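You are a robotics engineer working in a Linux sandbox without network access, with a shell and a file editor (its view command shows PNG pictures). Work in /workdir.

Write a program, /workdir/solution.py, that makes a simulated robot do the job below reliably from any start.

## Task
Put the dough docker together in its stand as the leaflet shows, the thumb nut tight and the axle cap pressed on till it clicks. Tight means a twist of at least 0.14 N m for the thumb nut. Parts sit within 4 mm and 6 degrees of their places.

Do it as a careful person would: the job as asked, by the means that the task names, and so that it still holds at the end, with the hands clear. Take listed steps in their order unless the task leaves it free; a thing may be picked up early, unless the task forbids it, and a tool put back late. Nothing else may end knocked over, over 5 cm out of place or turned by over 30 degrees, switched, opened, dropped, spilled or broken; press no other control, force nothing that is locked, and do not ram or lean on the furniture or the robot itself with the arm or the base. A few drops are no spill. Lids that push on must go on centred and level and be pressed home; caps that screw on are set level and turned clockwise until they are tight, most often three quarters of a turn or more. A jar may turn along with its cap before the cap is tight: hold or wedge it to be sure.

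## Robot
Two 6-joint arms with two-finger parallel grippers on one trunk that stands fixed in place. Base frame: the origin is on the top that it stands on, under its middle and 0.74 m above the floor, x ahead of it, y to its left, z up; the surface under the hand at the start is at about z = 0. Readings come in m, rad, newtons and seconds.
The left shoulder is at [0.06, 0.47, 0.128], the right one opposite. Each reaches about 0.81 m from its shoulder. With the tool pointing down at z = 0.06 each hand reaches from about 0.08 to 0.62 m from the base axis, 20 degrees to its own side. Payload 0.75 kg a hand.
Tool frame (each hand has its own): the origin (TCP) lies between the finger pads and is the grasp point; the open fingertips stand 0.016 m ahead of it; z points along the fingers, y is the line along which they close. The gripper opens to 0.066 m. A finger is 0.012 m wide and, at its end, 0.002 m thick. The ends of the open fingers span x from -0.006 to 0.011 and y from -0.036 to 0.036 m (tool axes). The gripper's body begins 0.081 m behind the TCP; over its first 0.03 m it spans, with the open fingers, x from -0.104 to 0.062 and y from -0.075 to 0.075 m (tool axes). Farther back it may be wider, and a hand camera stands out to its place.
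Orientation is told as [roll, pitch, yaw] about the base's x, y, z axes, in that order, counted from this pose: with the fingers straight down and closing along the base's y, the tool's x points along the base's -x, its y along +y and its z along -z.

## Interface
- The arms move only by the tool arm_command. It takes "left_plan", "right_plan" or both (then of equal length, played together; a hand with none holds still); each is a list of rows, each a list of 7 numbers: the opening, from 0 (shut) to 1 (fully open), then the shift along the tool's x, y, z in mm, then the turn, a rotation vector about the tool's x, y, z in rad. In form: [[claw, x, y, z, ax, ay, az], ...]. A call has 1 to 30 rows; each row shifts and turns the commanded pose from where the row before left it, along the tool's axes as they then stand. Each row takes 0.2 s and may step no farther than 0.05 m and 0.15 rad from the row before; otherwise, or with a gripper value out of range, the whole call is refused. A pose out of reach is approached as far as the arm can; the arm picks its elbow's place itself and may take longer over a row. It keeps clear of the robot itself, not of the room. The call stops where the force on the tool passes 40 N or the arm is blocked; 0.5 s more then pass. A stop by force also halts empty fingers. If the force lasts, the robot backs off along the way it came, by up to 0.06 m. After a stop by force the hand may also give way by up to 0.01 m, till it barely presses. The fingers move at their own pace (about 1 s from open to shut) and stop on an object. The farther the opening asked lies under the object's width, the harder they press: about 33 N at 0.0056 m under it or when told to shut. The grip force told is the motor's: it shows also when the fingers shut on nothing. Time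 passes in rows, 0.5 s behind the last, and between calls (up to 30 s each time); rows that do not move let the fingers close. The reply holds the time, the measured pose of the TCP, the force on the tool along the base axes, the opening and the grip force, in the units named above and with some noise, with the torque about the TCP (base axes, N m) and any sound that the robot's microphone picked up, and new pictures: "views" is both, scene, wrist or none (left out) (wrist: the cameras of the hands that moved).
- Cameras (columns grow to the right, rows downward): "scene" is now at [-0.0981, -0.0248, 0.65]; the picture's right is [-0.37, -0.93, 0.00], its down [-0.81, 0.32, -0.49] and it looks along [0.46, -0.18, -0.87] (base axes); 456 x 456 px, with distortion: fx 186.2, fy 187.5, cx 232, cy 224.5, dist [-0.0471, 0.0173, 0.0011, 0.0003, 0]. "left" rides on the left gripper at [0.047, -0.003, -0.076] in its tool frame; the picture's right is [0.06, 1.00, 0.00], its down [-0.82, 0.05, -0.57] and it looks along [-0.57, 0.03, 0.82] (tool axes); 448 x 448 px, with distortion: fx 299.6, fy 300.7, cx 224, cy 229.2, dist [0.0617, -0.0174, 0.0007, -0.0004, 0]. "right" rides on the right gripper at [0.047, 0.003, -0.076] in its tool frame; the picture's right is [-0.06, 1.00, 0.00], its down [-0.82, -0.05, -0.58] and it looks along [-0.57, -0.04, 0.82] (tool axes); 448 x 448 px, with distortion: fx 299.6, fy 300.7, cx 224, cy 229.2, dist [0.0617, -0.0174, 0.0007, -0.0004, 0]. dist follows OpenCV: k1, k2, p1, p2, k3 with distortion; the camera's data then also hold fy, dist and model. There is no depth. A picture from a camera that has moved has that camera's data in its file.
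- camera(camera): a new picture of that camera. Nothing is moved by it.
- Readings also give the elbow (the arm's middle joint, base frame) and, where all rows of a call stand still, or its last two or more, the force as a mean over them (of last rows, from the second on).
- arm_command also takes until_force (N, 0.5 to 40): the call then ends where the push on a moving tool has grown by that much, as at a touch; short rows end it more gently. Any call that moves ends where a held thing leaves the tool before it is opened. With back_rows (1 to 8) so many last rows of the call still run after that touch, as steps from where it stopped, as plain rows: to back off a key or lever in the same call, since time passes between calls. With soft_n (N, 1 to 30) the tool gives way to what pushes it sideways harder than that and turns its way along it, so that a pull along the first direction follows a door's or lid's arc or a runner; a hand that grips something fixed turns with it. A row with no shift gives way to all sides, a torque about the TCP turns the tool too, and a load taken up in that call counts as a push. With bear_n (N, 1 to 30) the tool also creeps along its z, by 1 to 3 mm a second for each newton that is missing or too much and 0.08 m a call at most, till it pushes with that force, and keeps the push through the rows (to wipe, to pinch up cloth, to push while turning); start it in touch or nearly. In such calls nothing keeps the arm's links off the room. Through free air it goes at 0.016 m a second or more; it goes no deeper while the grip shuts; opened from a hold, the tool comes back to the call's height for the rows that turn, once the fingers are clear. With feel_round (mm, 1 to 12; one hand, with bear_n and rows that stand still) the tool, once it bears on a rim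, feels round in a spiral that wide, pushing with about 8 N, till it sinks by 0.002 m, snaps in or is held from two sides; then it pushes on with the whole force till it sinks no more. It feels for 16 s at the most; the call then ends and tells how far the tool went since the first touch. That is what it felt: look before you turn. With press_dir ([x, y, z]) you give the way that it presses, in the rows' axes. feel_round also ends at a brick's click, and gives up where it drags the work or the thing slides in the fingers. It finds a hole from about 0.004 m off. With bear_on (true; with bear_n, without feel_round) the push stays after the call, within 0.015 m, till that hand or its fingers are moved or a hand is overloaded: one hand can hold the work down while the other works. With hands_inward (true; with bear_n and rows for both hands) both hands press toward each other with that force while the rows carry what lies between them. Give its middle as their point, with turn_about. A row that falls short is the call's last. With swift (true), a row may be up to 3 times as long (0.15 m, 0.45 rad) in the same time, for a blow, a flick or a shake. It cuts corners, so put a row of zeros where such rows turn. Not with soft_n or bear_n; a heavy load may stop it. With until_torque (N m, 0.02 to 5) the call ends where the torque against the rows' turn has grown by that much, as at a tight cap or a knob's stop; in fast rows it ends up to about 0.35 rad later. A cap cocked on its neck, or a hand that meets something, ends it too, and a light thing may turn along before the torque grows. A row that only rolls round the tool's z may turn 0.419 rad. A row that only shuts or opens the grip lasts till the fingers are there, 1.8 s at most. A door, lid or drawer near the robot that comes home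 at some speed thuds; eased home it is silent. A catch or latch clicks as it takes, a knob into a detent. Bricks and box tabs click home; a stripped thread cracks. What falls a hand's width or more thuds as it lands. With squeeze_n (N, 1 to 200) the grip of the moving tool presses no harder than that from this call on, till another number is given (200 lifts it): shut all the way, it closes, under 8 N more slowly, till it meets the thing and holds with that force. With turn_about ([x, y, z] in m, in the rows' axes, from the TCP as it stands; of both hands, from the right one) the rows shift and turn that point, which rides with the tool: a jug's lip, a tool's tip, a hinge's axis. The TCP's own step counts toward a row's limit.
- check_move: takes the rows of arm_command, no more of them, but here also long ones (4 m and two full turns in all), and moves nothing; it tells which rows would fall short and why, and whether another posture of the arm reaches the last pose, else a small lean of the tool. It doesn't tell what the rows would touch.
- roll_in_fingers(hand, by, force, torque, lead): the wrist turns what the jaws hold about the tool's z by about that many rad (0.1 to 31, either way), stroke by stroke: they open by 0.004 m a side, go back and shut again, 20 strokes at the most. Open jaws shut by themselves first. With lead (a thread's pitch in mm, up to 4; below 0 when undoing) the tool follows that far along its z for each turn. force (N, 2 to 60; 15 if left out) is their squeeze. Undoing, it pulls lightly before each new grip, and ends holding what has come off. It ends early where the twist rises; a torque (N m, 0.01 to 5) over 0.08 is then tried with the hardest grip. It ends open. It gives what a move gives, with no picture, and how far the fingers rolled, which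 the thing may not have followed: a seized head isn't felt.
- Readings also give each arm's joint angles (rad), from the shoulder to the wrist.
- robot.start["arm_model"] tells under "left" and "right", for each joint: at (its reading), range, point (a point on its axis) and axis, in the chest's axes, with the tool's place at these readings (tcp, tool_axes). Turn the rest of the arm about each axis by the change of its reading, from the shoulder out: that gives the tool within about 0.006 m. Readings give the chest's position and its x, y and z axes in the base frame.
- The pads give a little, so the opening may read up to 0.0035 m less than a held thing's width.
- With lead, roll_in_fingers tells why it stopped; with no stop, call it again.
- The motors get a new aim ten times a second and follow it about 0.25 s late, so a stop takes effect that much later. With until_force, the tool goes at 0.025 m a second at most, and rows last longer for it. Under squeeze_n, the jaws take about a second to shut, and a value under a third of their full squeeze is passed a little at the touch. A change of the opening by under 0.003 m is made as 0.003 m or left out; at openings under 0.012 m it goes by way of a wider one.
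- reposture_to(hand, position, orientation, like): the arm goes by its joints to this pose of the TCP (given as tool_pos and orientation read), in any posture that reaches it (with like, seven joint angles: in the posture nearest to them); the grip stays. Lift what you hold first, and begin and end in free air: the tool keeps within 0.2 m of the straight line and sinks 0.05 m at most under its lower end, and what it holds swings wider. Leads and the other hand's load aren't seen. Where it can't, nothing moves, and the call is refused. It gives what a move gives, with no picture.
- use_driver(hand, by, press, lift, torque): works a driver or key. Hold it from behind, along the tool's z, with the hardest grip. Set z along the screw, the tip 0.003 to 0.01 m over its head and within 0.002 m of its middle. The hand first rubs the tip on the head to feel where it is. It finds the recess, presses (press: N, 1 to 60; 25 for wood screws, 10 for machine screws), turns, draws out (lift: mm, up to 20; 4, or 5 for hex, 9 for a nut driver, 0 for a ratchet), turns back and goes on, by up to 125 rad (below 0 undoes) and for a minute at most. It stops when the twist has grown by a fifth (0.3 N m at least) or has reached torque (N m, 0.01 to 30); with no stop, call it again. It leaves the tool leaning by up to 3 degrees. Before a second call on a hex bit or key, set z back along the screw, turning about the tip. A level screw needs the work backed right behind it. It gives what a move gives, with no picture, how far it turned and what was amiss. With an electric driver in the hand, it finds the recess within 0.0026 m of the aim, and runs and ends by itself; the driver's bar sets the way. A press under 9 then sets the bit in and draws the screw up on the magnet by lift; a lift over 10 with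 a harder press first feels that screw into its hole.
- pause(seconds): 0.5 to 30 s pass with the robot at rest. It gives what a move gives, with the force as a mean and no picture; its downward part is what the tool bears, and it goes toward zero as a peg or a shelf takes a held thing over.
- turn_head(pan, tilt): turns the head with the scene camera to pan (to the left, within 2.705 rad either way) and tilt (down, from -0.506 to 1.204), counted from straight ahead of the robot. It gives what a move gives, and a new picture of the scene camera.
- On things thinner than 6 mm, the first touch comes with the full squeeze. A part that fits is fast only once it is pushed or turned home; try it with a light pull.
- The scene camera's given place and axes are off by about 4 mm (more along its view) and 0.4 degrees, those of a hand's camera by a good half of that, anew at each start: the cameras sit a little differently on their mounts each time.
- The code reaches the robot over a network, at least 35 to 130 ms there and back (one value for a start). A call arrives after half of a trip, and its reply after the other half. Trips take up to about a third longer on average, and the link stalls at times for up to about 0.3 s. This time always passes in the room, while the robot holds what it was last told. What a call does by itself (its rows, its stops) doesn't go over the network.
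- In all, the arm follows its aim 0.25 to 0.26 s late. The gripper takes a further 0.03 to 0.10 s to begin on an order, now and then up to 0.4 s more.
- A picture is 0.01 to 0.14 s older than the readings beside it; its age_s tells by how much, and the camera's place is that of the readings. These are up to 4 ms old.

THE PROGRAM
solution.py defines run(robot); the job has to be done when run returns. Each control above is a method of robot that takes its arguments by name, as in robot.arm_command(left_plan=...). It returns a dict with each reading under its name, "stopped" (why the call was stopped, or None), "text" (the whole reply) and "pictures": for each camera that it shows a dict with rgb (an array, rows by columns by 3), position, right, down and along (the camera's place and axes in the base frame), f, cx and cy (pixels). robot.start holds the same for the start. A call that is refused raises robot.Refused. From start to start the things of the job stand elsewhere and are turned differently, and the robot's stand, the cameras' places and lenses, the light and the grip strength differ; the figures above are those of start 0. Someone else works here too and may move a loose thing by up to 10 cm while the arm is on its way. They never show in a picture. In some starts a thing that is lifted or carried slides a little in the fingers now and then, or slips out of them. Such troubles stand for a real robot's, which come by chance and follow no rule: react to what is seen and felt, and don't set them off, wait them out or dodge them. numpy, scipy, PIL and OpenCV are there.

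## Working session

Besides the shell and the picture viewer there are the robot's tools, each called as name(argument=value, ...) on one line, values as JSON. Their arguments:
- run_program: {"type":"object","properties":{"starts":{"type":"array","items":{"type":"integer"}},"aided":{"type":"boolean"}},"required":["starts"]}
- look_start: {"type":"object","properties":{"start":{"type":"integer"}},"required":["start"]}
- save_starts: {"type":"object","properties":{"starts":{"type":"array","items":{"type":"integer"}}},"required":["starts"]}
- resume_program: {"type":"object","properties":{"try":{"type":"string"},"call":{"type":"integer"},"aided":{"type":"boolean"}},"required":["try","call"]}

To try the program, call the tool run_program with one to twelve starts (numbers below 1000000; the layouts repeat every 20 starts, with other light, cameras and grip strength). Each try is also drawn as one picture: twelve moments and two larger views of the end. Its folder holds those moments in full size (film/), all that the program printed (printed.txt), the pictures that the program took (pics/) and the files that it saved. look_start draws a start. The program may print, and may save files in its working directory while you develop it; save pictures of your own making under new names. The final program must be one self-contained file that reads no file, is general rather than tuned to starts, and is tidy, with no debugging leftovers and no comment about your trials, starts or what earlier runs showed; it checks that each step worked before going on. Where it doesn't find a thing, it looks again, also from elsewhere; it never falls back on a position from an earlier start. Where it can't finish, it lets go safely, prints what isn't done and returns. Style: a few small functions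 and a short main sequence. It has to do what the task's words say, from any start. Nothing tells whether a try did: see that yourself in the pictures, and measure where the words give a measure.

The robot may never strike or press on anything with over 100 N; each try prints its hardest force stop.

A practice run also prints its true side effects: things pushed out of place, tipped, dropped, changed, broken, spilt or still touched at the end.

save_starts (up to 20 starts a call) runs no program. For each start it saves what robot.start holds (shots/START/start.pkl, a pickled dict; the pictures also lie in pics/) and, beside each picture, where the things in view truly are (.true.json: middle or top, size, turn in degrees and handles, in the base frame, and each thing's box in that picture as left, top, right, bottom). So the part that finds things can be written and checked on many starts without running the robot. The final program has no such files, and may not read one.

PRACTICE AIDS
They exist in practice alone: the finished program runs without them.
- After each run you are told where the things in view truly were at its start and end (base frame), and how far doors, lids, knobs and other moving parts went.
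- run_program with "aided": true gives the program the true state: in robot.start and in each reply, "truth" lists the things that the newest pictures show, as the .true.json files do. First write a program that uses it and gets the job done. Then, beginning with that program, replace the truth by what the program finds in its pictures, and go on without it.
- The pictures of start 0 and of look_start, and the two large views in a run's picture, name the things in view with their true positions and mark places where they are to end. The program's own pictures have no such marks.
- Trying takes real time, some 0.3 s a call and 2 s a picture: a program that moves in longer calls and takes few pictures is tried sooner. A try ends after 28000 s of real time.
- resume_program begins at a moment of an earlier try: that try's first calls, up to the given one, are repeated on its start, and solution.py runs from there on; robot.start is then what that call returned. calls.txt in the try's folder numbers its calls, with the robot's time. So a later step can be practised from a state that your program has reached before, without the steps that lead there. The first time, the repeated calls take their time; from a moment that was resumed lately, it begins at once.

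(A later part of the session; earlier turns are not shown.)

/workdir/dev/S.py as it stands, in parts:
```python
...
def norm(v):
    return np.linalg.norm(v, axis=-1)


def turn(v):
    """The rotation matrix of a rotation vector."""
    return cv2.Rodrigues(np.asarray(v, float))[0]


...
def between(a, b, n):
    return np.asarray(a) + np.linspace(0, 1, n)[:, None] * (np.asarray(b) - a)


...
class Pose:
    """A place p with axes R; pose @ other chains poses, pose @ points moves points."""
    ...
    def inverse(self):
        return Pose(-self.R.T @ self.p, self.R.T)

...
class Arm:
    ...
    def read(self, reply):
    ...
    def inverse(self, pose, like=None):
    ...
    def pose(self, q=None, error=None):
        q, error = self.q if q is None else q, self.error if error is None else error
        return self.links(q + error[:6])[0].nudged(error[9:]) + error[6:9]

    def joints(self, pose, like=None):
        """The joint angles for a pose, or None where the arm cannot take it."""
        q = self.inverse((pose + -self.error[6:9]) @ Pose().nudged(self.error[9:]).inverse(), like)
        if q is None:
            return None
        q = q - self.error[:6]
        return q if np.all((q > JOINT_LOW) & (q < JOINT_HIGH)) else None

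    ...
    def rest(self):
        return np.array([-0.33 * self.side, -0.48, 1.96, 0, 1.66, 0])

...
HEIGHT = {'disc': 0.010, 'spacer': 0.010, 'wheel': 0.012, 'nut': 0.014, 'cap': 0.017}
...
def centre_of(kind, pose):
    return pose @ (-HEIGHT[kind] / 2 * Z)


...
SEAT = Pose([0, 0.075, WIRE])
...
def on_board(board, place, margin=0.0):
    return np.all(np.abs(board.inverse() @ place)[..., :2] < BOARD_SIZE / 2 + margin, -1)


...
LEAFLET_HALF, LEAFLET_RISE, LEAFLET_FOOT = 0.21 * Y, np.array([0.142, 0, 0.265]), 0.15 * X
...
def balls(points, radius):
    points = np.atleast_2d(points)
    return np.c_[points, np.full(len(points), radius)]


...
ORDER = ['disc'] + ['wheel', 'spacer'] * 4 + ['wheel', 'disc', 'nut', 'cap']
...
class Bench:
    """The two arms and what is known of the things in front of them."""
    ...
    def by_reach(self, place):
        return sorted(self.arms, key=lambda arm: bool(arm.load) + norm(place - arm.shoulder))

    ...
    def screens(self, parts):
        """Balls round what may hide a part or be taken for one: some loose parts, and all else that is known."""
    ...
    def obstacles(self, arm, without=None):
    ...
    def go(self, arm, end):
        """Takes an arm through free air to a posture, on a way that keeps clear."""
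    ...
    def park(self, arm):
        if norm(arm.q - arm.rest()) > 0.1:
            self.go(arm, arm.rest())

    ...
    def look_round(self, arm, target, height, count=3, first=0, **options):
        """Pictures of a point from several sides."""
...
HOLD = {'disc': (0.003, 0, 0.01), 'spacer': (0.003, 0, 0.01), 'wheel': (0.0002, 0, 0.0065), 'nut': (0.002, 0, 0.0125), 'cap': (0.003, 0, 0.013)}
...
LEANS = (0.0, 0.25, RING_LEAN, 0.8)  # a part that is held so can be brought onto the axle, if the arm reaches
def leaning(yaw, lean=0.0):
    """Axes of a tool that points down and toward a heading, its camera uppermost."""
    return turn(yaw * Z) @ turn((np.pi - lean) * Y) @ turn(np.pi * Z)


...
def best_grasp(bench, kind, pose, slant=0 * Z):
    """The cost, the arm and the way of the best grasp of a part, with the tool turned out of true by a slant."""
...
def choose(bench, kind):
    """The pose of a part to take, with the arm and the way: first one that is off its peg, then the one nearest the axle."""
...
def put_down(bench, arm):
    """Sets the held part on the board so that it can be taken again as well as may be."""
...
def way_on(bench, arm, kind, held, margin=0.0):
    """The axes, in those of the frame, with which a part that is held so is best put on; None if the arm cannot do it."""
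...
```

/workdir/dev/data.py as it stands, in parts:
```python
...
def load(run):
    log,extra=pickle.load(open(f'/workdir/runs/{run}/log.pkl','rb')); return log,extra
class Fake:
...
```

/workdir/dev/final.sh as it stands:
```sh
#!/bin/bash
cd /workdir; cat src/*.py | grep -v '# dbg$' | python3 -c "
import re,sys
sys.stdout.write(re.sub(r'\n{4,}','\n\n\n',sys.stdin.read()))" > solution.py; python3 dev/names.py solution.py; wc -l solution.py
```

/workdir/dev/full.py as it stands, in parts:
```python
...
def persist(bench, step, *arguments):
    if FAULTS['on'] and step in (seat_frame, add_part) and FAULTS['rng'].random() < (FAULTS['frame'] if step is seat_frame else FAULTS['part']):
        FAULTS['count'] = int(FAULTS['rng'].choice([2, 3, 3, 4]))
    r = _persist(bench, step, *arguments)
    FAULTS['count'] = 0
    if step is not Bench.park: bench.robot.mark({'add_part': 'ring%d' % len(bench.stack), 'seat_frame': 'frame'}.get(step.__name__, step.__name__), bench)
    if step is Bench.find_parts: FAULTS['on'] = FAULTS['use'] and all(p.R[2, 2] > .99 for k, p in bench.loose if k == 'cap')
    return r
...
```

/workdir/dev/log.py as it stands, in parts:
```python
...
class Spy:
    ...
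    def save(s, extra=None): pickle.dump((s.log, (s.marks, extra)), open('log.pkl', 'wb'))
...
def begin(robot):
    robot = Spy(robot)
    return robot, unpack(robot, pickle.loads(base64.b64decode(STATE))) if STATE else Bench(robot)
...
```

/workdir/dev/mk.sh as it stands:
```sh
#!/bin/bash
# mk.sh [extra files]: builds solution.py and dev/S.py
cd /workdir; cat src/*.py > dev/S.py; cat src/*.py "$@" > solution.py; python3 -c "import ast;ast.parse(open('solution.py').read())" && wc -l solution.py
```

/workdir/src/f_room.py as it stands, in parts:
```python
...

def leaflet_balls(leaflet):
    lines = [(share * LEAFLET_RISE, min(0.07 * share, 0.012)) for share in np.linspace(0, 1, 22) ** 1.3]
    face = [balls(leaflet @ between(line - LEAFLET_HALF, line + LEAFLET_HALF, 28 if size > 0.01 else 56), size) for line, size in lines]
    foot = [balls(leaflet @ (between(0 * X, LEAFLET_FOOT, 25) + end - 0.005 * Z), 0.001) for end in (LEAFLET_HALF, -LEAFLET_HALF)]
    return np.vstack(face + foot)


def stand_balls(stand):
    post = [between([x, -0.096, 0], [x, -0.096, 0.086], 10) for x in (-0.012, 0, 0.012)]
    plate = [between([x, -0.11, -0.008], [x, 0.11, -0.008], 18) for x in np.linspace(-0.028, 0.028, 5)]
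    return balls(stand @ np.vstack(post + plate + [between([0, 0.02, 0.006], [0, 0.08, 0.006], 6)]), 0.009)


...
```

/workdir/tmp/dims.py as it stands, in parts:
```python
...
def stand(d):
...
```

```bash
cd /workdir && cat > tmp/reach.py <<'E'
import sys; sys.path.insert(0,'/workdir/dev')
from data import *
import time
log,_=load('047_start1003')
STARTS={3:((.516,-.367),(.05,-.05)),0:((.453,-.367),(.05,-.05)),4:((.44,-.375),(.05,-.05)),6:((.445,-.267),(0,0)),10:((.44,-.216),(0,0)),8:((.365,-.414),(0,0)),14:((.325,-.429),(.05,-.05)),19:((.209,-.357),(0,0)),13:((.303,-.297),(0,0))}
def bench_for(off):
    b=Bench(Fake(log)); o=np.r_[off,0]
    b.board=Pose(np.array([.255,-.05,.012])+o); b.leaflet=Pose(np.array([.433,-.055,.0073])+o)
    b.stand=Pose(np.array([.17,-.08,.024])+o); b.frame=b.stand@SEAT; b.stack=ORDER[:12]
    b.pegs=[np.r_[x,y,.023]+o for x,y in [(.26,-.25),(.26,-.322),(.3275,-.25),(.3275,-.322),(.135,-.255),(.135,-.318),(.195,-.255),(.195,-.318)]]
    for a in b.arms:
        a.q=a.rest(); a.look=lambda a=a:a.pose(); a.follow=lambda *x,**k:None; a.grip=lambda *x,**k:None
    def travel(arm,goal):
        end=arm.joints(goal); b.go(arm,end); arm.q=end
    b.travel=travel
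    holds = {lean: Pose(HOLD['cap']) @ Pose(R=leaning(0, lean).T) @ Pose(HEIGHT['cap'] / 2 * Z) for lean in LEANS}
    for arm in b.arms: arm.leans=[lean for lean, held in holds.items() if way_on(b, arm, 'cap', held, 0.006)]
    return b
def cap_pose(c,yaw,lying):
    R=turn(yaw*Z)@turn(np.pi/2*lying*Y)
    return Pose(c,R)@Pose(HEIGHT['cap']/2*Z)
def test(b,pose):
    c=centre_of('cap',pose); b.loose=[]; out=''
    for a in b.arms: a.q=a.rest()
    try:
        views=[]
        for arm in b.by_reach(c):
            views+=b.look_round(arm,c+[0,0,.02],.13,3-len(views),0,screens=b.screens([])) if len(views)<2 else []
    except Failed as e: out+=' LOOKFAIL '+str(e)
    b.loose=[('cap',pose)]
    for a in b.arms: a.q=a.rest()
    try:
        p,arm,way=choose(b,'cap'); b.travel(arm,way[0]); out+=' %s cost %.1f tool z %s'%(arm.name,best_grasp(b,'cap',pose)[0],way[1].R[:,2].round(2))
    except Failed as e: out+=' FAIL '+str(e)
    return len(views),out
if __name__=='__main__':
    b=bench_for((.05,-.05))
    for yaw in np.arange(8)*np.pi/4:
        t=time.time(); print(round(yaw,2),test(b,cap_pose([.595,-.331,.009],yaw,1)),round(time.time()-t))
E
timeout 560 python3 tmp/reach.py
```

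```text
0.0 (3, ' right cost 11.8 tool z [-0.14  0.44 -0.89]') 2
0.79 (3, ' right cost 11.8 tool z [-0.14  0.44 -0.89]') 2
1.57 (3, ' right cost 8.9 tool z [ 0.    0.79 -0.61]') 1
2.36 (3, ' right cost 11.7 tool z [-0.14  0.44 -0.89]') 2
3.14 (3, ' right cost 11.7 tool z [-0.14  0.44 -0.89]') 2
3.93 (3, ' right cost 11.7 tool z [-0.14  0.44 -0.89]') 2
4.71 (3, ' right cost 7.5 tool z [ 0.    0.55 -0.83]') 1
5.5 (3, ' right cost 11.7 tool z [-0.14  0.44 -0.89]') 2
```

```bash
cd /workdir && cat > tmp/reach2.py <<'E'
from reach import *
rng=np.random.default_rng(int(sys.argv[1])); t0=time.time(); n=0; bad=0
B={k:bench_for(v[1]) for k,v in STARTS.items()}
while time.time()-t0<400:
    k=rng.choice(list(STARTS)); b=B[k]; a=rng.uniform(0,6.283); r=rng.uniform(.04,.1)
    c=np.r_[np.array(STARTS[k][0])+r*np.array([np.cos(a),np.sin(a)]),0]
    x,y,_=b.leaflet.inverse()@c
    if x>-.012 and abs(y)<.222 or c[0]>.62: continue
    if on_board(b.board,c,.01)!=on_board(b.board,c,-.01): continue
    c[2]=.009+.012*on_board(b.board,c)
    ob=b.obstacles(b.right)
    if (norm(ob[:,:3]-c)-ob[:,3]).min()<.014: continue
    lying=1 if k in(3,6,10,8,14) else 0
    nv,out=test(b,cap_pose(c,rng.uniform(0,6.28),lying)); n+=1
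    if nv<2 or 'FAIL' in out: bad+=1; print(k,c.round(3),'leaflet',round(x,3),round(y,3),lying,nv,out,flush=True)
print(n,bad)
E
cd tmp; (timeout 560 python3 reach2.py 1 > r1.txt 2>&1 &); timeout 560 python3 reach2.py 2 > r2.txt 2>&1; sleep 15; cat r1.txt r2.txt
```

```text
6 [ 0.483 -0.283  0.009] leaflet 0.05 -0.228 1 3  FAIL there is no room to take the cap
10 [ 0.486 -0.28   0.009] leaflet 0.053 -0.225 1 3  FAIL there is no room to take the cap
10 [ 0.486 -0.281  0.009] leaflet 0.053 -0.226 1 3  FAIL there is no room to take the cap
10 [ 0.468 -0.282  0.009] leaflet 0.035 -0.227 1 3  FAIL there is no room to take the cap
206 3
```

```bash
cd /workdir/tmp; cat r1.txt; cat > reach3.py <<'E'
from reach import *
import reach
def lb(leaflet):
    lines = [(share * LEAFLET_RISE, min(0.07 * share, 0.012)) for share in np.linspace(0, 1, 22) ** 1.3]
    face = [balls(leaflet @ (line + between(-LEAFLET_HALF + 0.7*size*Y, LEAFLET_HALF - 0.7*size*Y, 28 if size > 0.01 else 56)), size) for line, size in lines]
    foot = [balls(leaflet @ (between(0 * X, LEAFLET_FOOT, 25) + end - 0.005 * Z), 0.001) for end in (LEAFLET_HALF, -LEAFLET_HALF)]
    return np.vstack(face + foot)
b=bench_for((0,0))
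for f in (S.leaflet_balls,lb):
    S.leaflet_balls=f
    for x in (0.0,.02,.035,.05,.07):
        print(x,[('.' if 'FAIL' not in test(b,cap_pose(b.leaflet@[x,y,.0017],yaw,1))[1] else 'F') for y in (-.226,-.235) for yaw in (0.3,2.)],flush=True)
E
timeout 560 python3 reach3.py
```

```text
6 [ 0.483 -0.283  0.009] leaflet 0.05 -0.228 1 3  FAIL there is no room to take the cap
6 [ 0.486 -0.28   0.009] leaflet 0.053 -0.225 1 3  FAIL there is no room to take the cap
363 2
0.0 ['.', '.', '.', '.']
0.02 ['.', '.', '.', '.']
0.035 ['F', 'F', '.', '.']
0.05 ['F', '.', '.', '.']
0.07 ['.', '.', '.', '.']
0.0 ['.', '.', '.', '.']
0.02 ['.', '.', '.', '.']
0.035 ['.', '.', '.', '.']
0.05 ['.', '.', '.', '.']
0.07 ['.', '.', '.', '.']
```

```bash
cd /workdir && python3 - <<'E'
import sys; sys.path.insert(0,'dev')
from sub import sub
s=open('src/f_room.py').read()
a=s.index('def leaflet_balls'); b=s.index('def stand_balls')
s=s[:a]+'''def leaflet_balls(leaflet):
    found = [balls(leaflet @ (between(0 * X, LEAFLET_FOOT, 25) + end - 0.005 * Z), 0.001) for end in (LEAFLET_HALF, -LEAFLET_HALF)]
    for share in np.linspace(0, 1, 22) ** 1.3:
        size = min(0.07 * share, 0.012)
        half = LEAFLET_HALF - 0.7 * size * (share < 0.5) * Y  # low down, the fingers may have to come close to a side
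        found.append(balls(leaflet @ (share * LEAFLET_RISE + between(-half, half, 28 if size > 0.01 else 56)), size))
    return np.vstack(found)


'''+s[b:]
open('src/f_room.py','w').write(s)
E
cat dev/log.py; cat dev/full.py | head -70; cat tmp/nof.py
```

```text
import pickle, traceback, base64, time
np.set_printoptions(precision=4, suppress=True, linewidth=200)
class Spy:
    def __init__(s, robot):
        s._r = robot; s.start = robot.start; s.Refused = robot.Refused; s.log = [('start', {}, robot.start)]; s.marks = {}
    def __getattr__(s, name):
        def f(**k):
            t0 = time.time(); r = getattr(s._r, name)(**k); s.log.append((name, k, r)); r['real'] = (t0, time.time())
            if r.get('stopped'): print('  [%d] stopped:' % (len(s.log) - 1), r['stopped'][:100])
            for l in r['text'].split('\n'):
                if not l.startswith(('left_', 'right_', 'chest', 'head pan', 'time', 'left joints allow', 'right joints allow', 'stops so far')) and l.strip() and l not in (r.get('stopped') or ''):
                    print('  [%d]' % (len(s.log) - 1), l[:150])
            return r
        return f
    def mark(s, name, bench):
        s.marks[name] = (len(s.log) - 1, pack(bench)); print('mark', name, len(s.log) - 1, 't=%.0f' % s.log[-1][2].get('time', 0))
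    def save(s, extra=None): pickle.dump((s.log, (s.marks, extra)), open('log.pkl', 'wb'))
def flat(o):
    if isinstance(o, Pose): return ('Pose', o.p.copy(), o.R.copy())
    if isinstance(o, (list, tuple)): return type(o)(flat(x) for x in o)
    if isinstance(o, dict): return {k: flat(v) for k, v in o.items()}
    return o.copy() if isinstance(o, np.ndarray) else o
def unflat(o):
    if isinstance(o, tuple) and len(o) == 3 and isinstance(o[0], str) and o[0] == 'Pose': return Pose(o[1], o[2])
    if isinstance(o, (list, tuple)): return type(o)(unflat(x) for x in o)
    if isinstance(o, dict): return {k: unflat(v) for k, v in o.items()}
    return o
def pack(bench):
    return flat(({k: v for k, v in vars(bench).items() if k not in ('robot', 'arms', 'left', 'right')},
                 [{k: v for k, v in vars(a).items() if k not in ('robot', 'reply')} for a in bench.arms]))
def unpack(robot, state):
    b, arms = unflat(state); bench = Bench.__new__(Bench); vars(bench).update(b); bench.robot = robot
    bench.arms = bench.left, bench.right = Arm.__new__(Arm), Arm.__new__(Arm)
    for a, d in zip(bench.arms, arms):
        a.gains = np.ones(3); vars(a).update(d); a.robot = robot; a.reply = robot.start
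    return bench
STATE = None
def begin(robot):
    robot = Spy(robot)
    return robot, unpack(robot, pickle.loads(base64.b64decode(STATE))) if STATE else Bench(robot)
def desc(p): return '%s %s' % ((p.p * 1000).round(1), np.degrees(turn_of(p.R)).round(1))
_persist = persist
def persist(bench, step, *arguments):
    if FAULTS['on'] and step in (seat_frame, add_part) and FAULTS['rng'].random() < (FAULTS['frame'] if step is seat_frame else FAULTS['part']):
        FAULTS['count'] = int(FAULTS['rng'].choice([2, 3, 3, 4]))
    r = _persist(bench, step, *arguments)
    FAULTS['count'] = 0
    if step is not Bench.park: bench.robot.mark({'add_part': 'ring%d' % len(bench.stack), 'seat_frame': 'frame'}.get(step.__name__, step.__name__), bench)
    if step is Bench.find_parts: FAULTS['on'] = FAULTS['use'] and all(p.R[2, 2] > .99 for k, p in bench.loose if k == 'cap')
    return r
FAULTS = dict(use=True, on=False, count=0, frame=.7, part=.15)
_send = Arm.send
def send(self, rows, **options):
    if FAULTS['count'] and self.load and len(rows) >= 5 and not options:
        FAULTS['count'] -= 1
        if not FAULTS['count']:
            _send(self, rows[:max(1, int(len(rows) * FAULTS['rng'].uniform(.2, 1)))])
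            print('FORCED DROP', self.load[0], desc(self.pose()))
            self.claw = min(1, (self.gap + .008) / FULL_GAP); _send(self, [np.zeros(6)] * 3)
            self.claw, self.load = 0, None; _send(self, [np.zeros(6)] * 2)
            raise Failed('forced drop')
    return _send(self, rows, **options)
Arm.send = send
def breakaway(bench):
    arm = bench.by_reach(bench.frame.p)[0]; take_nut(bench, arm, 0); out = []
    for _ in range(14):
        arm.send([[0, 0, 0, 0, 0, -0.02]])
        out.append('%.2f:%.2f' % (arm.q[5], np.mean([-arm.pose().R[:, 2] @ arm.send([np.zeros(6)])[arm.name + '_ft_torque'] for _ in range(3)])))
    print('BREAKAWAY', ' '.join(out)); rise(bench, arm)
def run(robot):
    FAULTS['rng'] = np.random.default_rng(int(abs(sum(robot.start['left_tool_pos']) + 3 * sum(robot.start['right_tool_pos']) + 7 * sum(robot.start['left_ft_force'])) * 1e4))
    robot, bench = begin(robot)
    try:
        steps = [(Bench.survey,), (Bench.find_parts,), (seat_frame,)] + [(add_part, k) for k in ORDER] + [(set_upright,)]
        if STATE: steps = steps[(3 + len(bench.stack) if bench.frame and bench.frame.R[2, 2] > .9 else 1):]
        try:
            for s in steps: persist(bench, *s)
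            print('ALL DONE')
            if BREAK: breakaway(bench)
        except Failed:
            print('NOT DONE', s)
        for arm in bench.arms: persist(bench, Bench.park, arm)
    except Exception:
        print(traceback.format_exc()[-900:])
    robot.save()
    print(' ' * 2100 + '.')
BREAK = False
FAULTS['use']=False
```

```bash
cd /workdir && cat > tmp/side.py <<'E'

def cap_truth(bench):
    for n,k,r in bench.robot.log[::-1]:
        for t in r.get('truth',[]):
            if t['name']=='axle cap': return np.array(t.get('centre'))
def run(robot):
    global free_spots
    rng = np.random.default_rng(int(abs(sum(robot.start['left_tool_pos']) + 3 * sum(robot.start['right_tool_pos']) + 7 * sum(robot.start['left_ft_force'])) * 1e4))
    robot, bench = begin(robot); _free = free_spots
    try:
        for s in [(Bench.survey,), (Bench.find_parts,), (seat_frame,)]: persist(bench, *s)
        for i in range(4):
            arm, spin = persist_plain(bench, fetch, 'cap'); print('HELD', i, 'round', bench.round)
            if i == 3: put_down(bench, arm); break
            for _ in range(10):
                spot = bench.leaflet @ [rng.uniform(0.0, 0.11), -rng.uniform(0.226, 0.245), 0]
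                free_spots = lambda b, t: [spot]
                try: put_down(bench, arm); break
                except Failed as e: print('no put', e)
                finally: free_spots = _free
            bench.park(arm)
            print('PUT AT', (bench.leaflet.inverse() @ spot).round(3))
            a = rng.uniform(2.2, 4.5); bench.last_seen = spot + 0.08 * np.array([np.cos(a), np.sin(a), 0])
        print('ALL DONE')
        for arm in bench.arms: persist(bench, Bench.park, arm)
    except Exception:
        print(traceback.format_exc()[-900:])
    robot.save()
    print(' ' * 2100 + '.')
persist_plain = _persist
E
dev/mk.sh dev/log.py dev/full.py tmp/nof.py tmp/side.py; cd tmp; timeout 300 python3 - <<'E'
from reach import *
b=bench_for((0,0))
for x in (0.0,.02,.035,.05,.07,.11):
    print(x,[('.' if 'FAIL' not in test(b,cap_pose(b.leaflet@[x,y,.0017],yaw,1))[1] else 'F') for y in (-.222,-.226) for yaw in (0.3,2.)],flush=True)
E
```

```text
2041 solution.py
0.0 ['.', '.', '.', '.']
0.02 ['.', '.', '.', '.']
0.035 ['F', 'F', '.', '.']
```

run_program(starts=[203,206,200,210], aided=true)

```text
start 203: the program ran to its end; ended at 610 s after 263 calls; force stops 0; side effects: none; picture: runs/049_start203/film.png
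truly, at the start (base frame, m): docker frame middle [0.369, -0.104, 0.024], turned -90.0 degrees; end disc middle [0.31, -0.3, 0.025], turned -90.0 degrees; pin wheel middle [0.195, 0.162, 0.026], turned -90.0 degrees; spacer middle [0.185, -0.305, 0.025], turned -90.0 degrees; pin wheel middle [0.195, 0.072, 0.026], turned -90.0 degrees; spacer middle [0.185, -0.368, 0.025], turned -90.0 degrees; pin wheel middle [0.285, 0.162, 0.026], turned -90.0 degrees; spacer middle [0.245, -0.305, 0.025], turned -90.0 degrees; pin wheel middle [0.285, 0.072, 0.026], turned -90.0 degrees; spacer middle [0.245, -0.368, 0.025], turned -90.0 degrees; pin wheel middle [0.365, 0.117, 0.026], turned -90.0 degrees; end disc middle [0.31, -0.372, 0.025], turned -90.0 degrees; thumb nut middle [0.365, -0.288, 0.019], turned -83.0 degrees; axle cap middle [0.516, -0.367, 0.009], turned 98.0 degrees; docker stand middle [0.22, -0.13, 0.064], turned -90.0 degrees; docker drying board middle [0.305, -0.1, 0.014], turned -90.0 degrees
truly, at the end (base frame, m): docker frame middle [0.219, -0.145, 0.11], turned -90.0 degrees; end disc middle [0.31, -0.3, 0.025], turned -90.0 degrees; pin wheel middle [0.195, 0.162, 0.026], turned -90.0 degrees; spacer middle [0.185, -0.305, 0.025], turned -90.0 degrees; pin wheel middle [0.195, 0.072, 0.026], turned -90.0 degrees; spacer middle [0.185, -0.368, 0.025], turned -90.0 degrees; pin wheel middle [0.285, 0.162, 0.026], turned -90.0 degrees; spacer middle [0.245, -0.305, 0.025], turned -90.0 degrees; pin wheel middle [0.285, 0.072, 0.026], turned -90.0 degrees; spacer middle [0.245, -0.368, 0.025], turned -90.0 degrees; pin wheel middle [0.365, 0.117, 0.026], turned -90.0 degrees; end disc middle [0.31, -0.372, 0.025], turned -90.0 degrees;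 thumb nut middle [0.365, -0.288, 0.019], turned -83.0 degrees; axle cap middle [0.315, -0.196, 0.021], turned 104.0 degrees; docker stand middle [0.22, -0.13, 0.064], turned -90.0 degrees; docker drying board middle [0.305, -0.1, 0.014], turned -90.0 degrees
wn cap [ 581.6 -343.3   17.9] [ 0.1 -0.5 12.3]
PUT AT [ 0.092 -0.236 -0.   ]
 locate cap [ 573. -350.   29.] [ 581.6 -343.9   17.3] [0. 0. 0.] share 0.82 new 1 3
 pick cap right lean 0.48 seen 1.00 colour 1.00 [ 0.6  0.3 -0.2]
  off [ 0.1  0.2 -0.6]
  gap 0.0167
  load [-0.2  0.3 -1.1] [-1.2 -0.1  0. ] share 0.69 1.00
HELD 3 round 0
 put down cap [ 317.1 -199.1   29.9] [-0.4  0.  72.5]
ALL DONE
                                                                                                                                                                                                                                                                                                                                                                                                                                                                                                                                                                                                                                                                                                                                                                                                                                                                                                                                                                                                                                                                                                                                                                                                                                                                                                                                                                                                                                                                                                                                                                                                                                                                                                                                                                                                              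                                                                                                                                                                                                                                                                                                                                                                      .

start 206: the program ran to its end; ended at 589 s after 262 calls; force stops 0; side effects: none; picture: runs/049_start206/film.png
truly, at the start (base frame, m): docker frame middle [0.319, -0.054, 0.024], turned -90.0 degrees; end disc middle [0.26, -0.25, 0.025], turned -90.0 degrees; pin wheel middle [0.145, 0.212, 0.026], turned -90.0 degrees; spacer middle [0.135, -0.255, 0.025], turned -90.0 degrees; pin wheel middle [0.145, 0.122, 0.026], turned -90.0 degrees; spacer middle [0.135, -0.318, 0.025], turned -90.0 degrees; pin wheel middle [0.235, 0.212, 0.026], turned -90.0 degrees; spacer middle [0.195, -0.255, 0.025], turned -90.0 degrees; pin wheel middle [0.235, 0.122, 0.026], turned -90.0 degrees; spacer middle [0.195, -0.318, 0.025], turned -90.0 degrees; pin wheel middle [0.315, 0.167, 0.026], turned -90.0 degrees; end disc middle [0.26, -0.322, 0.025], turned -90.0 degrees; thumb nut middle [0.335, -0.184, 0.019], turned -32.0 degrees; axle cap middle [0.445, -0.267, 0.01], turned -164.0 degrees; docker stand middle [0.17, -0.08, 0.064], turned -90.0 degrees; docker drying board middle [0.255, -0.05, 0.014], turned -90.0 degrees
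truly, at the end (base frame, m): docker frame middle [0.17, -0.095, 0.11], turned -90.0 degrees; end disc middle [0.26, -0.25, 0.025], turned -90.0 degrees; pin wheel middle [0.145, 0.212, 0.026], turned -90.0 degrees; spacer middle [0.135, -0.255, 0.025], turned -90.0 degrees; pin wheel middle [0.145, 0.122, 0.026], turned -90.0 degrees; spacer middle [0.135, -0.318, 0.025], turned -90.0 degrees; pin wheel middle [0.235, 0.212, 0.026], turned -90.0 degrees; spacer middle [0.195, -0.255, 0.025], turned -90.0 degrees; pin wheel middle [0.235, 0.122, 0.026], turned -90.0 degrees; spacer middle [0.195, -0.318, 0.025], turned -90.0 degrees; pin wheel middle [0.315, 0.167, 0.026], turned -90.0 degrees; end disc middle [0.26, -0.322, 0.025], turned -90.0 degrees; thumb nut middle [0.335, -0.184, 0.019], turned -32.0 degrees; axle cap middle [0.378, -0.29, 0.021], turned 109.0 degrees; docker stand middle [0.17, -0.08, 0.064], turned -90.0 degrees; docker drying board middle [0.255, -0.05, 0.014], turned -90.0 degrees
.7 -291.6   12.6] [  16.1  105.3 -127.3]
PUT AT [ 0.078 -0.231 -0.   ]
 locate cap [ 521. -291.   29.] [ 528.9 -292.9    7.6] [ 71.3  68.6 -70.7] share 0.82 new 1 3
 pick cap right lean 0.80 seen 0.96 colour 1.00 [-0.5 -0.1 -0.2]
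  off [-1.8  0.6 -1.9]
  gap 0.0168
  load [0.4 0.  0.1] [0.1 0.2 0. ] share 0.82 0.85
HELD 3 round 0
 put down cap [ 377.1 -291.6   30.8] [ -7.5   4.2 120.3]
ALL DONE
                                                                                                                                                                                                                                                                                                                                                                                                                                                                                                                                                                                                                                                                                                                                                                                                                                                                                                                                                                                                                                                                                                                                                                                                                                                                                                                                                                                                                                                                                                                                                                                                                                                                                                                                                                                                                                                                                                                                                                                                                                                                                                                                                                                    .

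start 200: the program ran to its end; ended at 709 s after 312 calls; force stops 0; side effects: none; picture: runs/049_start200/film.png
truly, at the start (base frame, m): docker frame middle [0.369, -0.104, 0.024], turned -90.0 degrees; end disc middle [0.31, -0.3, 0.025], turned -90.0 degrees; pin wheel middle [0.195, 0.162, 0.026], turned -90.0 degrees; spacer middle [0.185, -0.305, 0.025], turned -90.0 degrees; pin wheel middle [0.195, 0.072, 0.026], turned -90.0 degrees; spacer middle [0.185, -0.368, 0.025], turned -90.0 degrees; pin wheel middle [0.285, 0.162, 0.026], turned -90.0 degrees; spacer middle [0.245, -0.305, 0.025], turned -90.0 degrees; pin wheel middle [0.285, 0.072, 0.026], turned -90.0 degrees; spacer middle [0.245, -0.368, 0.025], turned -90.0 degrees; pin wheel middle [0.365, 0.117, 0.026], turned -90.0 degrees; end disc middle [0.31, -0.372, 0.025], turned -90.0 degrees; thumb nut middle [0.453, -0.254, 0.019], turned 156.0 degrees; axle cap middle [0.453, -0.367, 0.021], turned 170.0 degrees; docker stand middle [0.22, -0.13, 0.064], turned -90.0 degrees
truly, at the end (base frame, m): docker frame middle [0.219, -0.145, 0.11], turned -90.0 degrees; end disc middle [0.31, -0.3, 0.025], turned -90.0 degrees; pin wheel middle [0.195, 0.162, 0.026], turned -90.0 degrees; spacer middle [0.185, -0.305, 0.025], turned -90.0 degrees; pin wheel middle [0.195, 0.072, 0.026], turned -90.0 degrees; spacer middle [0.185, -0.368, 0.025], turned -90.0 degrees; pin wheel middle [0.285, 0.162, 0.026], turned -90.0 degrees; spacer middle [0.245, -0.305, 0.025], turned -90.0 degrees; pin wheel middle [0.285, 0.072, 0.026], turned -90.0 degrees; spacer middle [0.245, -0.368, 0.025], turned -90.0 degrees; pin wheel middle [0.365, 0.117, 0.026], turned -90.0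 degrees; end disc middle [0.31, -0.372, 0.025], turned -90.0 degrees; thumb nut middle [0.453, -0.254, 0.019], turned 156.0 degrees; axle cap middle [0.425, -0.34, 0.021], turned -174.0 degrees; docker stand middle [0.22, -0.13, 0.064], turned -90.0 degrees; docker drying board middle [0.305, -0.1, 0.014], turned -90.0 degrees
-340.9   10.4] [ 70.4  68.9 -70. ]
PUT AT [ 0.065 -0.239 -0.   ]
 locate cap [ 568. -330.   29.] [ 577.7 -339.7    9.7] [ 73.1  70.3 -69.6] share 0.65 new 1 3
 pick cap right lean 0.80 seen 0.91 colour 1.00 [-0.6 -0.  -0.4]
  off [ 0.6 -0.3 -0.8]
  gap 0.0168
  load [-0.3  0.1 -0.1] [ 0.  -0.2 -0. ] share 0.71 0.76
HELD 3 round 0
 put down cap [ 434.2 -336.2   30.7] [ -6.9   4.  119.7]
ALL DONE
                                                                                                                                                                                                                                                                                                                                                                                                                                                                                                                                                                                                                                                                                                                                                                                                                                                                                                                                                                                                                                                                                                                                                                                                                                                                                                                                                                                                                                                                                                                                                                                                                                                                                                                                        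                                                                                                                                                                                                                                                                                                                                                                                                                                            .

start 210: the program ran to its end; ended at 896 s after 386 calls; force stops 0; side effects: none; picture: runs/049_start210/film.png
truly, at the start (base frame, m): docker frame middle [0.319, -0.054, 0.024], turned -90.0 degrees; end disc middle [0.26, -0.25, 0.025], turned -90.0 degrees; pin wheel middle [0.145, 0.212, 0.026], turned -90.0 degrees; spacer middle [0.135, -0.255, 0.025], turned -90.0 degrees; pin wheel middle [0.145, 0.122, 0.026], turned -90.0 degrees; spacer middle [0.135, -0.318, 0.025], turned -90.0 degrees; pin wheel middle [0.235, 0.212, 0.026], turned -90.0 degrees; spacer middle [0.195, -0.255, 0.025], turned -90.0 degrees; pin wheel middle [0.235, 0.122, 0.026], turned -90.0 degrees; spacer middle [0.195, -0.318, 0.025], turned -90.0 degrees; pin wheel middle [0.315, 0.167, 0.026], turned -90.0 degrees; end disc middle [0.26, -0.322, 0.025], turned -90.0 degrees; thumb nut middle [0.338, -0.266, 0.019], turned -46.0 degrees; docker stand middle [0.17, -0.08, 0.064], turned -90.0 degrees
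truly, at the end (base frame, m): docker frame middle [0.169, -0.095, 0.11], turned -90.0 degrees; end disc middle [0.26, -0.25, 0.025], turned -90.0 degrees; pin wheel middle [0.145, 0.212, 0.026], turned -90.0 degrees; spacer middle [0.135, -0.255, 0.025], turned -90.0 degrees; pin wheel middle [0.145, 0.122, 0.026], turned -90.0 degrees; spacer middle [0.135, -0.318, 0.025], turned -90.0 degrees; pin wheel middle [0.235, 0.212, 0.026], turned -90.0 degrees; spacer middle [0.195, -0.255, 0.025], turned -90.0 degrees; pin wheel middle [0.235, 0.122, 0.026], turned -90.0 degrees; spacer middle [0.195, -0.318, 0.025], turned -90.0 degrees; pin wheel middle [0.315, 0.167, 0.026], turned -90.0 degrees; end disc middle [0.26, -0.322, 0.025], turned -90.0 degrees; thumb nut middle [0.338, -0.266, 0.019], turned -46.0 degrees; axle cap middle [0.377, -0.191, 0.021], turned -83.0 degrees; docker stand middle [0.17, -0.08, 0.064], turned -90.0 degrees; docker drying board middle [0.255, -0.05, 0.014], turned -90.0 degrees
gap 0.0167
 put down cap [ 380.3 -206.2   21.5] [ 63.3  82.6 -78.6]
 locate cap [ 374. -199.   29.] [ 375.6 -206.    20.3] [ 68.5  67.9 -70.3] share 0.88 new 1 3
 pick cap right lean 0.80 seen 0.90 colour 1.00 [-0.3  0.   0.3]
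  off [-1.6  0.9  0.4]
  gap 0.0169
  load [0.1 0.  0.6] [-0.4  2.3  0. ] share 0.47 0.84
HELD 3 round 0
 put down cap [ 380.4 -199.1   31. ] [  7.    7.6 -89.5]
ALL DONE
                                                                                                                                                                                                                                                                                                                                                                                                                                                                                                                                                                                                                                                                                                                                                                                                                                                                                                                                                                                                                                                                                                                                                                                                                                                                                                                                                                                                                                                                                                                                                                                                                                                                                                                                                                                                                                                                                                                                                                                                                                                                                                                                                                                    .
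```

```bash
cd /workdir; for d in runs/049_*; do echo == $d; grep -E "PUT AT|HELD|Trouble|CRASH|no put|locate cap|stopped|heard" $d/printed.txt | cut -c1-130; done
```

```text
== runs/049_start200
 locate cap [ 459. -361.   29.] [ 462.1 -362.9   30. ] [0. 0. 0.] share 0.97 new 1 3
HELD 0 round 0
PUT AT [ 0.039 -0.232 -0.   ]
 locate cap [ 535. -344.   29.] [ 544.  -346.     1.3] [-123.4  124.5    3.1] share 0.79 new 1 3
 locate cap [ 435. -338.   29.] [ 437.5 -337.2   12.9] [ 67.1 164.2   1.6] share 0.96 new 1 3
Trouble: the cap is not where it was
 locate cap [ 356. -358.   29.] [ 358.9 -355.6   12.8] [  0.  177.   -0.3] share 0.94 new 1 [ 358.9 -355.6   12.9] [  0.  176.9  -
 locate cap [ 426. -339.   29.] [ 436.8 -343.6   22.9] [ 47.9  79.6 -49. ] share 0.83 new 1 [ 436.8 -343.6   22.9] [ 47.9  79.6 -4
HELD 1 round 1
PUT AT [ 0.078 -0.239 -0.   ]
 locate cap [ 579. -333.   29.] [ 591.9 -338.8   10.7] [ 67.1  72.6 -65.1] share 0.63 new 1 3
HELD 2 round 0
PUT AT [ 0.065 -0.239 -0.   ]
 locate cap [ 568. -330.   29.] [ 577.7 -339.7    9.7] [ 73.1  70.3 -69.6] share 0.65 new 1 3
HELD 3 round 0
== runs/049_start203
 locate cap [ 508. -370.   29.] [ 527.9 -370.4    7.2] [ -3.4 108.9   6. ] share 0.59 new 1 3
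 locate cap [ 384. -157.   29.] [ 383.8 -146.7   21.9] [-68.   68.1  70. ] share 0.87 new 1 3
HELD 0 round 0
PUT AT [ 0.064 -0.234 -0.   ]
 locate cap [ 542. -344.   29.] [ 554.  -342.4   17. ] [0. 0. 0.] share 0.81 new 1 3
HELD 1 round 0
PUT AT [ 0.096 -0.239 -0.   ]
 locate cap [ 576. -352.   29.] [ 586.2 -345.8   17.1] [0. 0. 0.] share 0.96 new 1 3
HELD 2 round 0
PUT AT [ 0.092 -0.236 -0.   ]
 locate cap [ 573. -350.   29.] [ 581.6 -343.9   17.3] [0. 0. 0.] share 0.82 new 1 3
HELD 3 round 0
== runs/049_start206
 locate cap [ 438. -273.   29.] [ 451.5 -275.     2.1] [ 58.3 134.5 -26.5] share 0.74 new 1 3
 locate cap [ 377. -287.   29.] [ 371.4 -282.8   20.6] [-119.9   16.   118.3] share 0.76 new 1 3
HELD 0 round 0
PUT AT [ 0.039 -0.238 -0.   ]
 locate cap [ 481. -293.   29.] [ 493.6 -292.1   15.9] [0. 0. 0.] share 0.93 new 1 3
HELD 1 round 0
PUT AT [ 0.045 -0.237 -0.   ]
 locate cap [ 486. -294.   29.] [ 495.4 -288.6   15.9] [0. 0. 0.] share 0.83 new 1 3
HELD 2 round 0
PUT AT [ 0.078 -0.231 -0.   ]
 locate cap [ 521. -291.   29.] [ 528.9 -292.9    7.6] [ 71.3  68.6 -70.7] share 0.82 new 1 3
HELD 3 round 0
== runs/049_start210
 locate cap [ 434. -228.   29.] [ 447.3 -219.7    1.2] [ -1.9 157.5   7. ] share 0.76 new 1 3
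 locate cap [ 376. -199.   29.] [ 378.5 -196.8   11.2] [ -0.  178.7   2.6] share 0.94 new 1 3
 locate cap [ 378. -197.   29.] [ 381.1 -204.4   20.9] [ 68.   68.4 -69.7] share 0.83 new 1 3
HELD 0 round 0
PUT AT [ 0.063 -0.236  0.   ]
 locate cap [ 503. -297.   29.] [ 516.6 -290.9   15.6] [0. 0. 0.] share 0.92 new 1 3
HELD 1 round 0
PUT AT [ 0.074 -0.226  0.   ]
 locate cap [ 517. -288.   29.] [ 527.3 -292.2    7.4] [ 71.7  67.5 -71.9] share 0.71 new 1 3
 locate cap [ 377. -199.   29.] [ 378.7 -197.1   28.8] [0. 0. 0.] share 0.91 new 1 3
HELD 2 round 0
PUT AT [ 0.093 -0.228  0.   ]
 locate cap [ 531. -312.   29.] [ 539.7 -305.1    1.3] [-72.6 144.7  51.9] share 0.73 new 1 3
 locate cap [ 380. -197.   29.] [ 380.9 -195.5   10.7] [-163.7   68.9   -0.1] share 0.93 new 1 3
 locate cap [ 374. -199.   29.] [ 375.6 -206.    20.3] [ 68.5  67.9 -70.3] share 0.88 new 1 3
HELD 3 round 0
```

```bash
cd /workdir && dev/final.sh | tail -1; grep -nE "dbg|traceback|desc\(|pickle|truth|open\(" solution.py; cp solution.py final_v4.py; cp -r src src_ctx11b; awk 'length>150' solution.py | wc -l
```

```text
1895 solution.py
2
```

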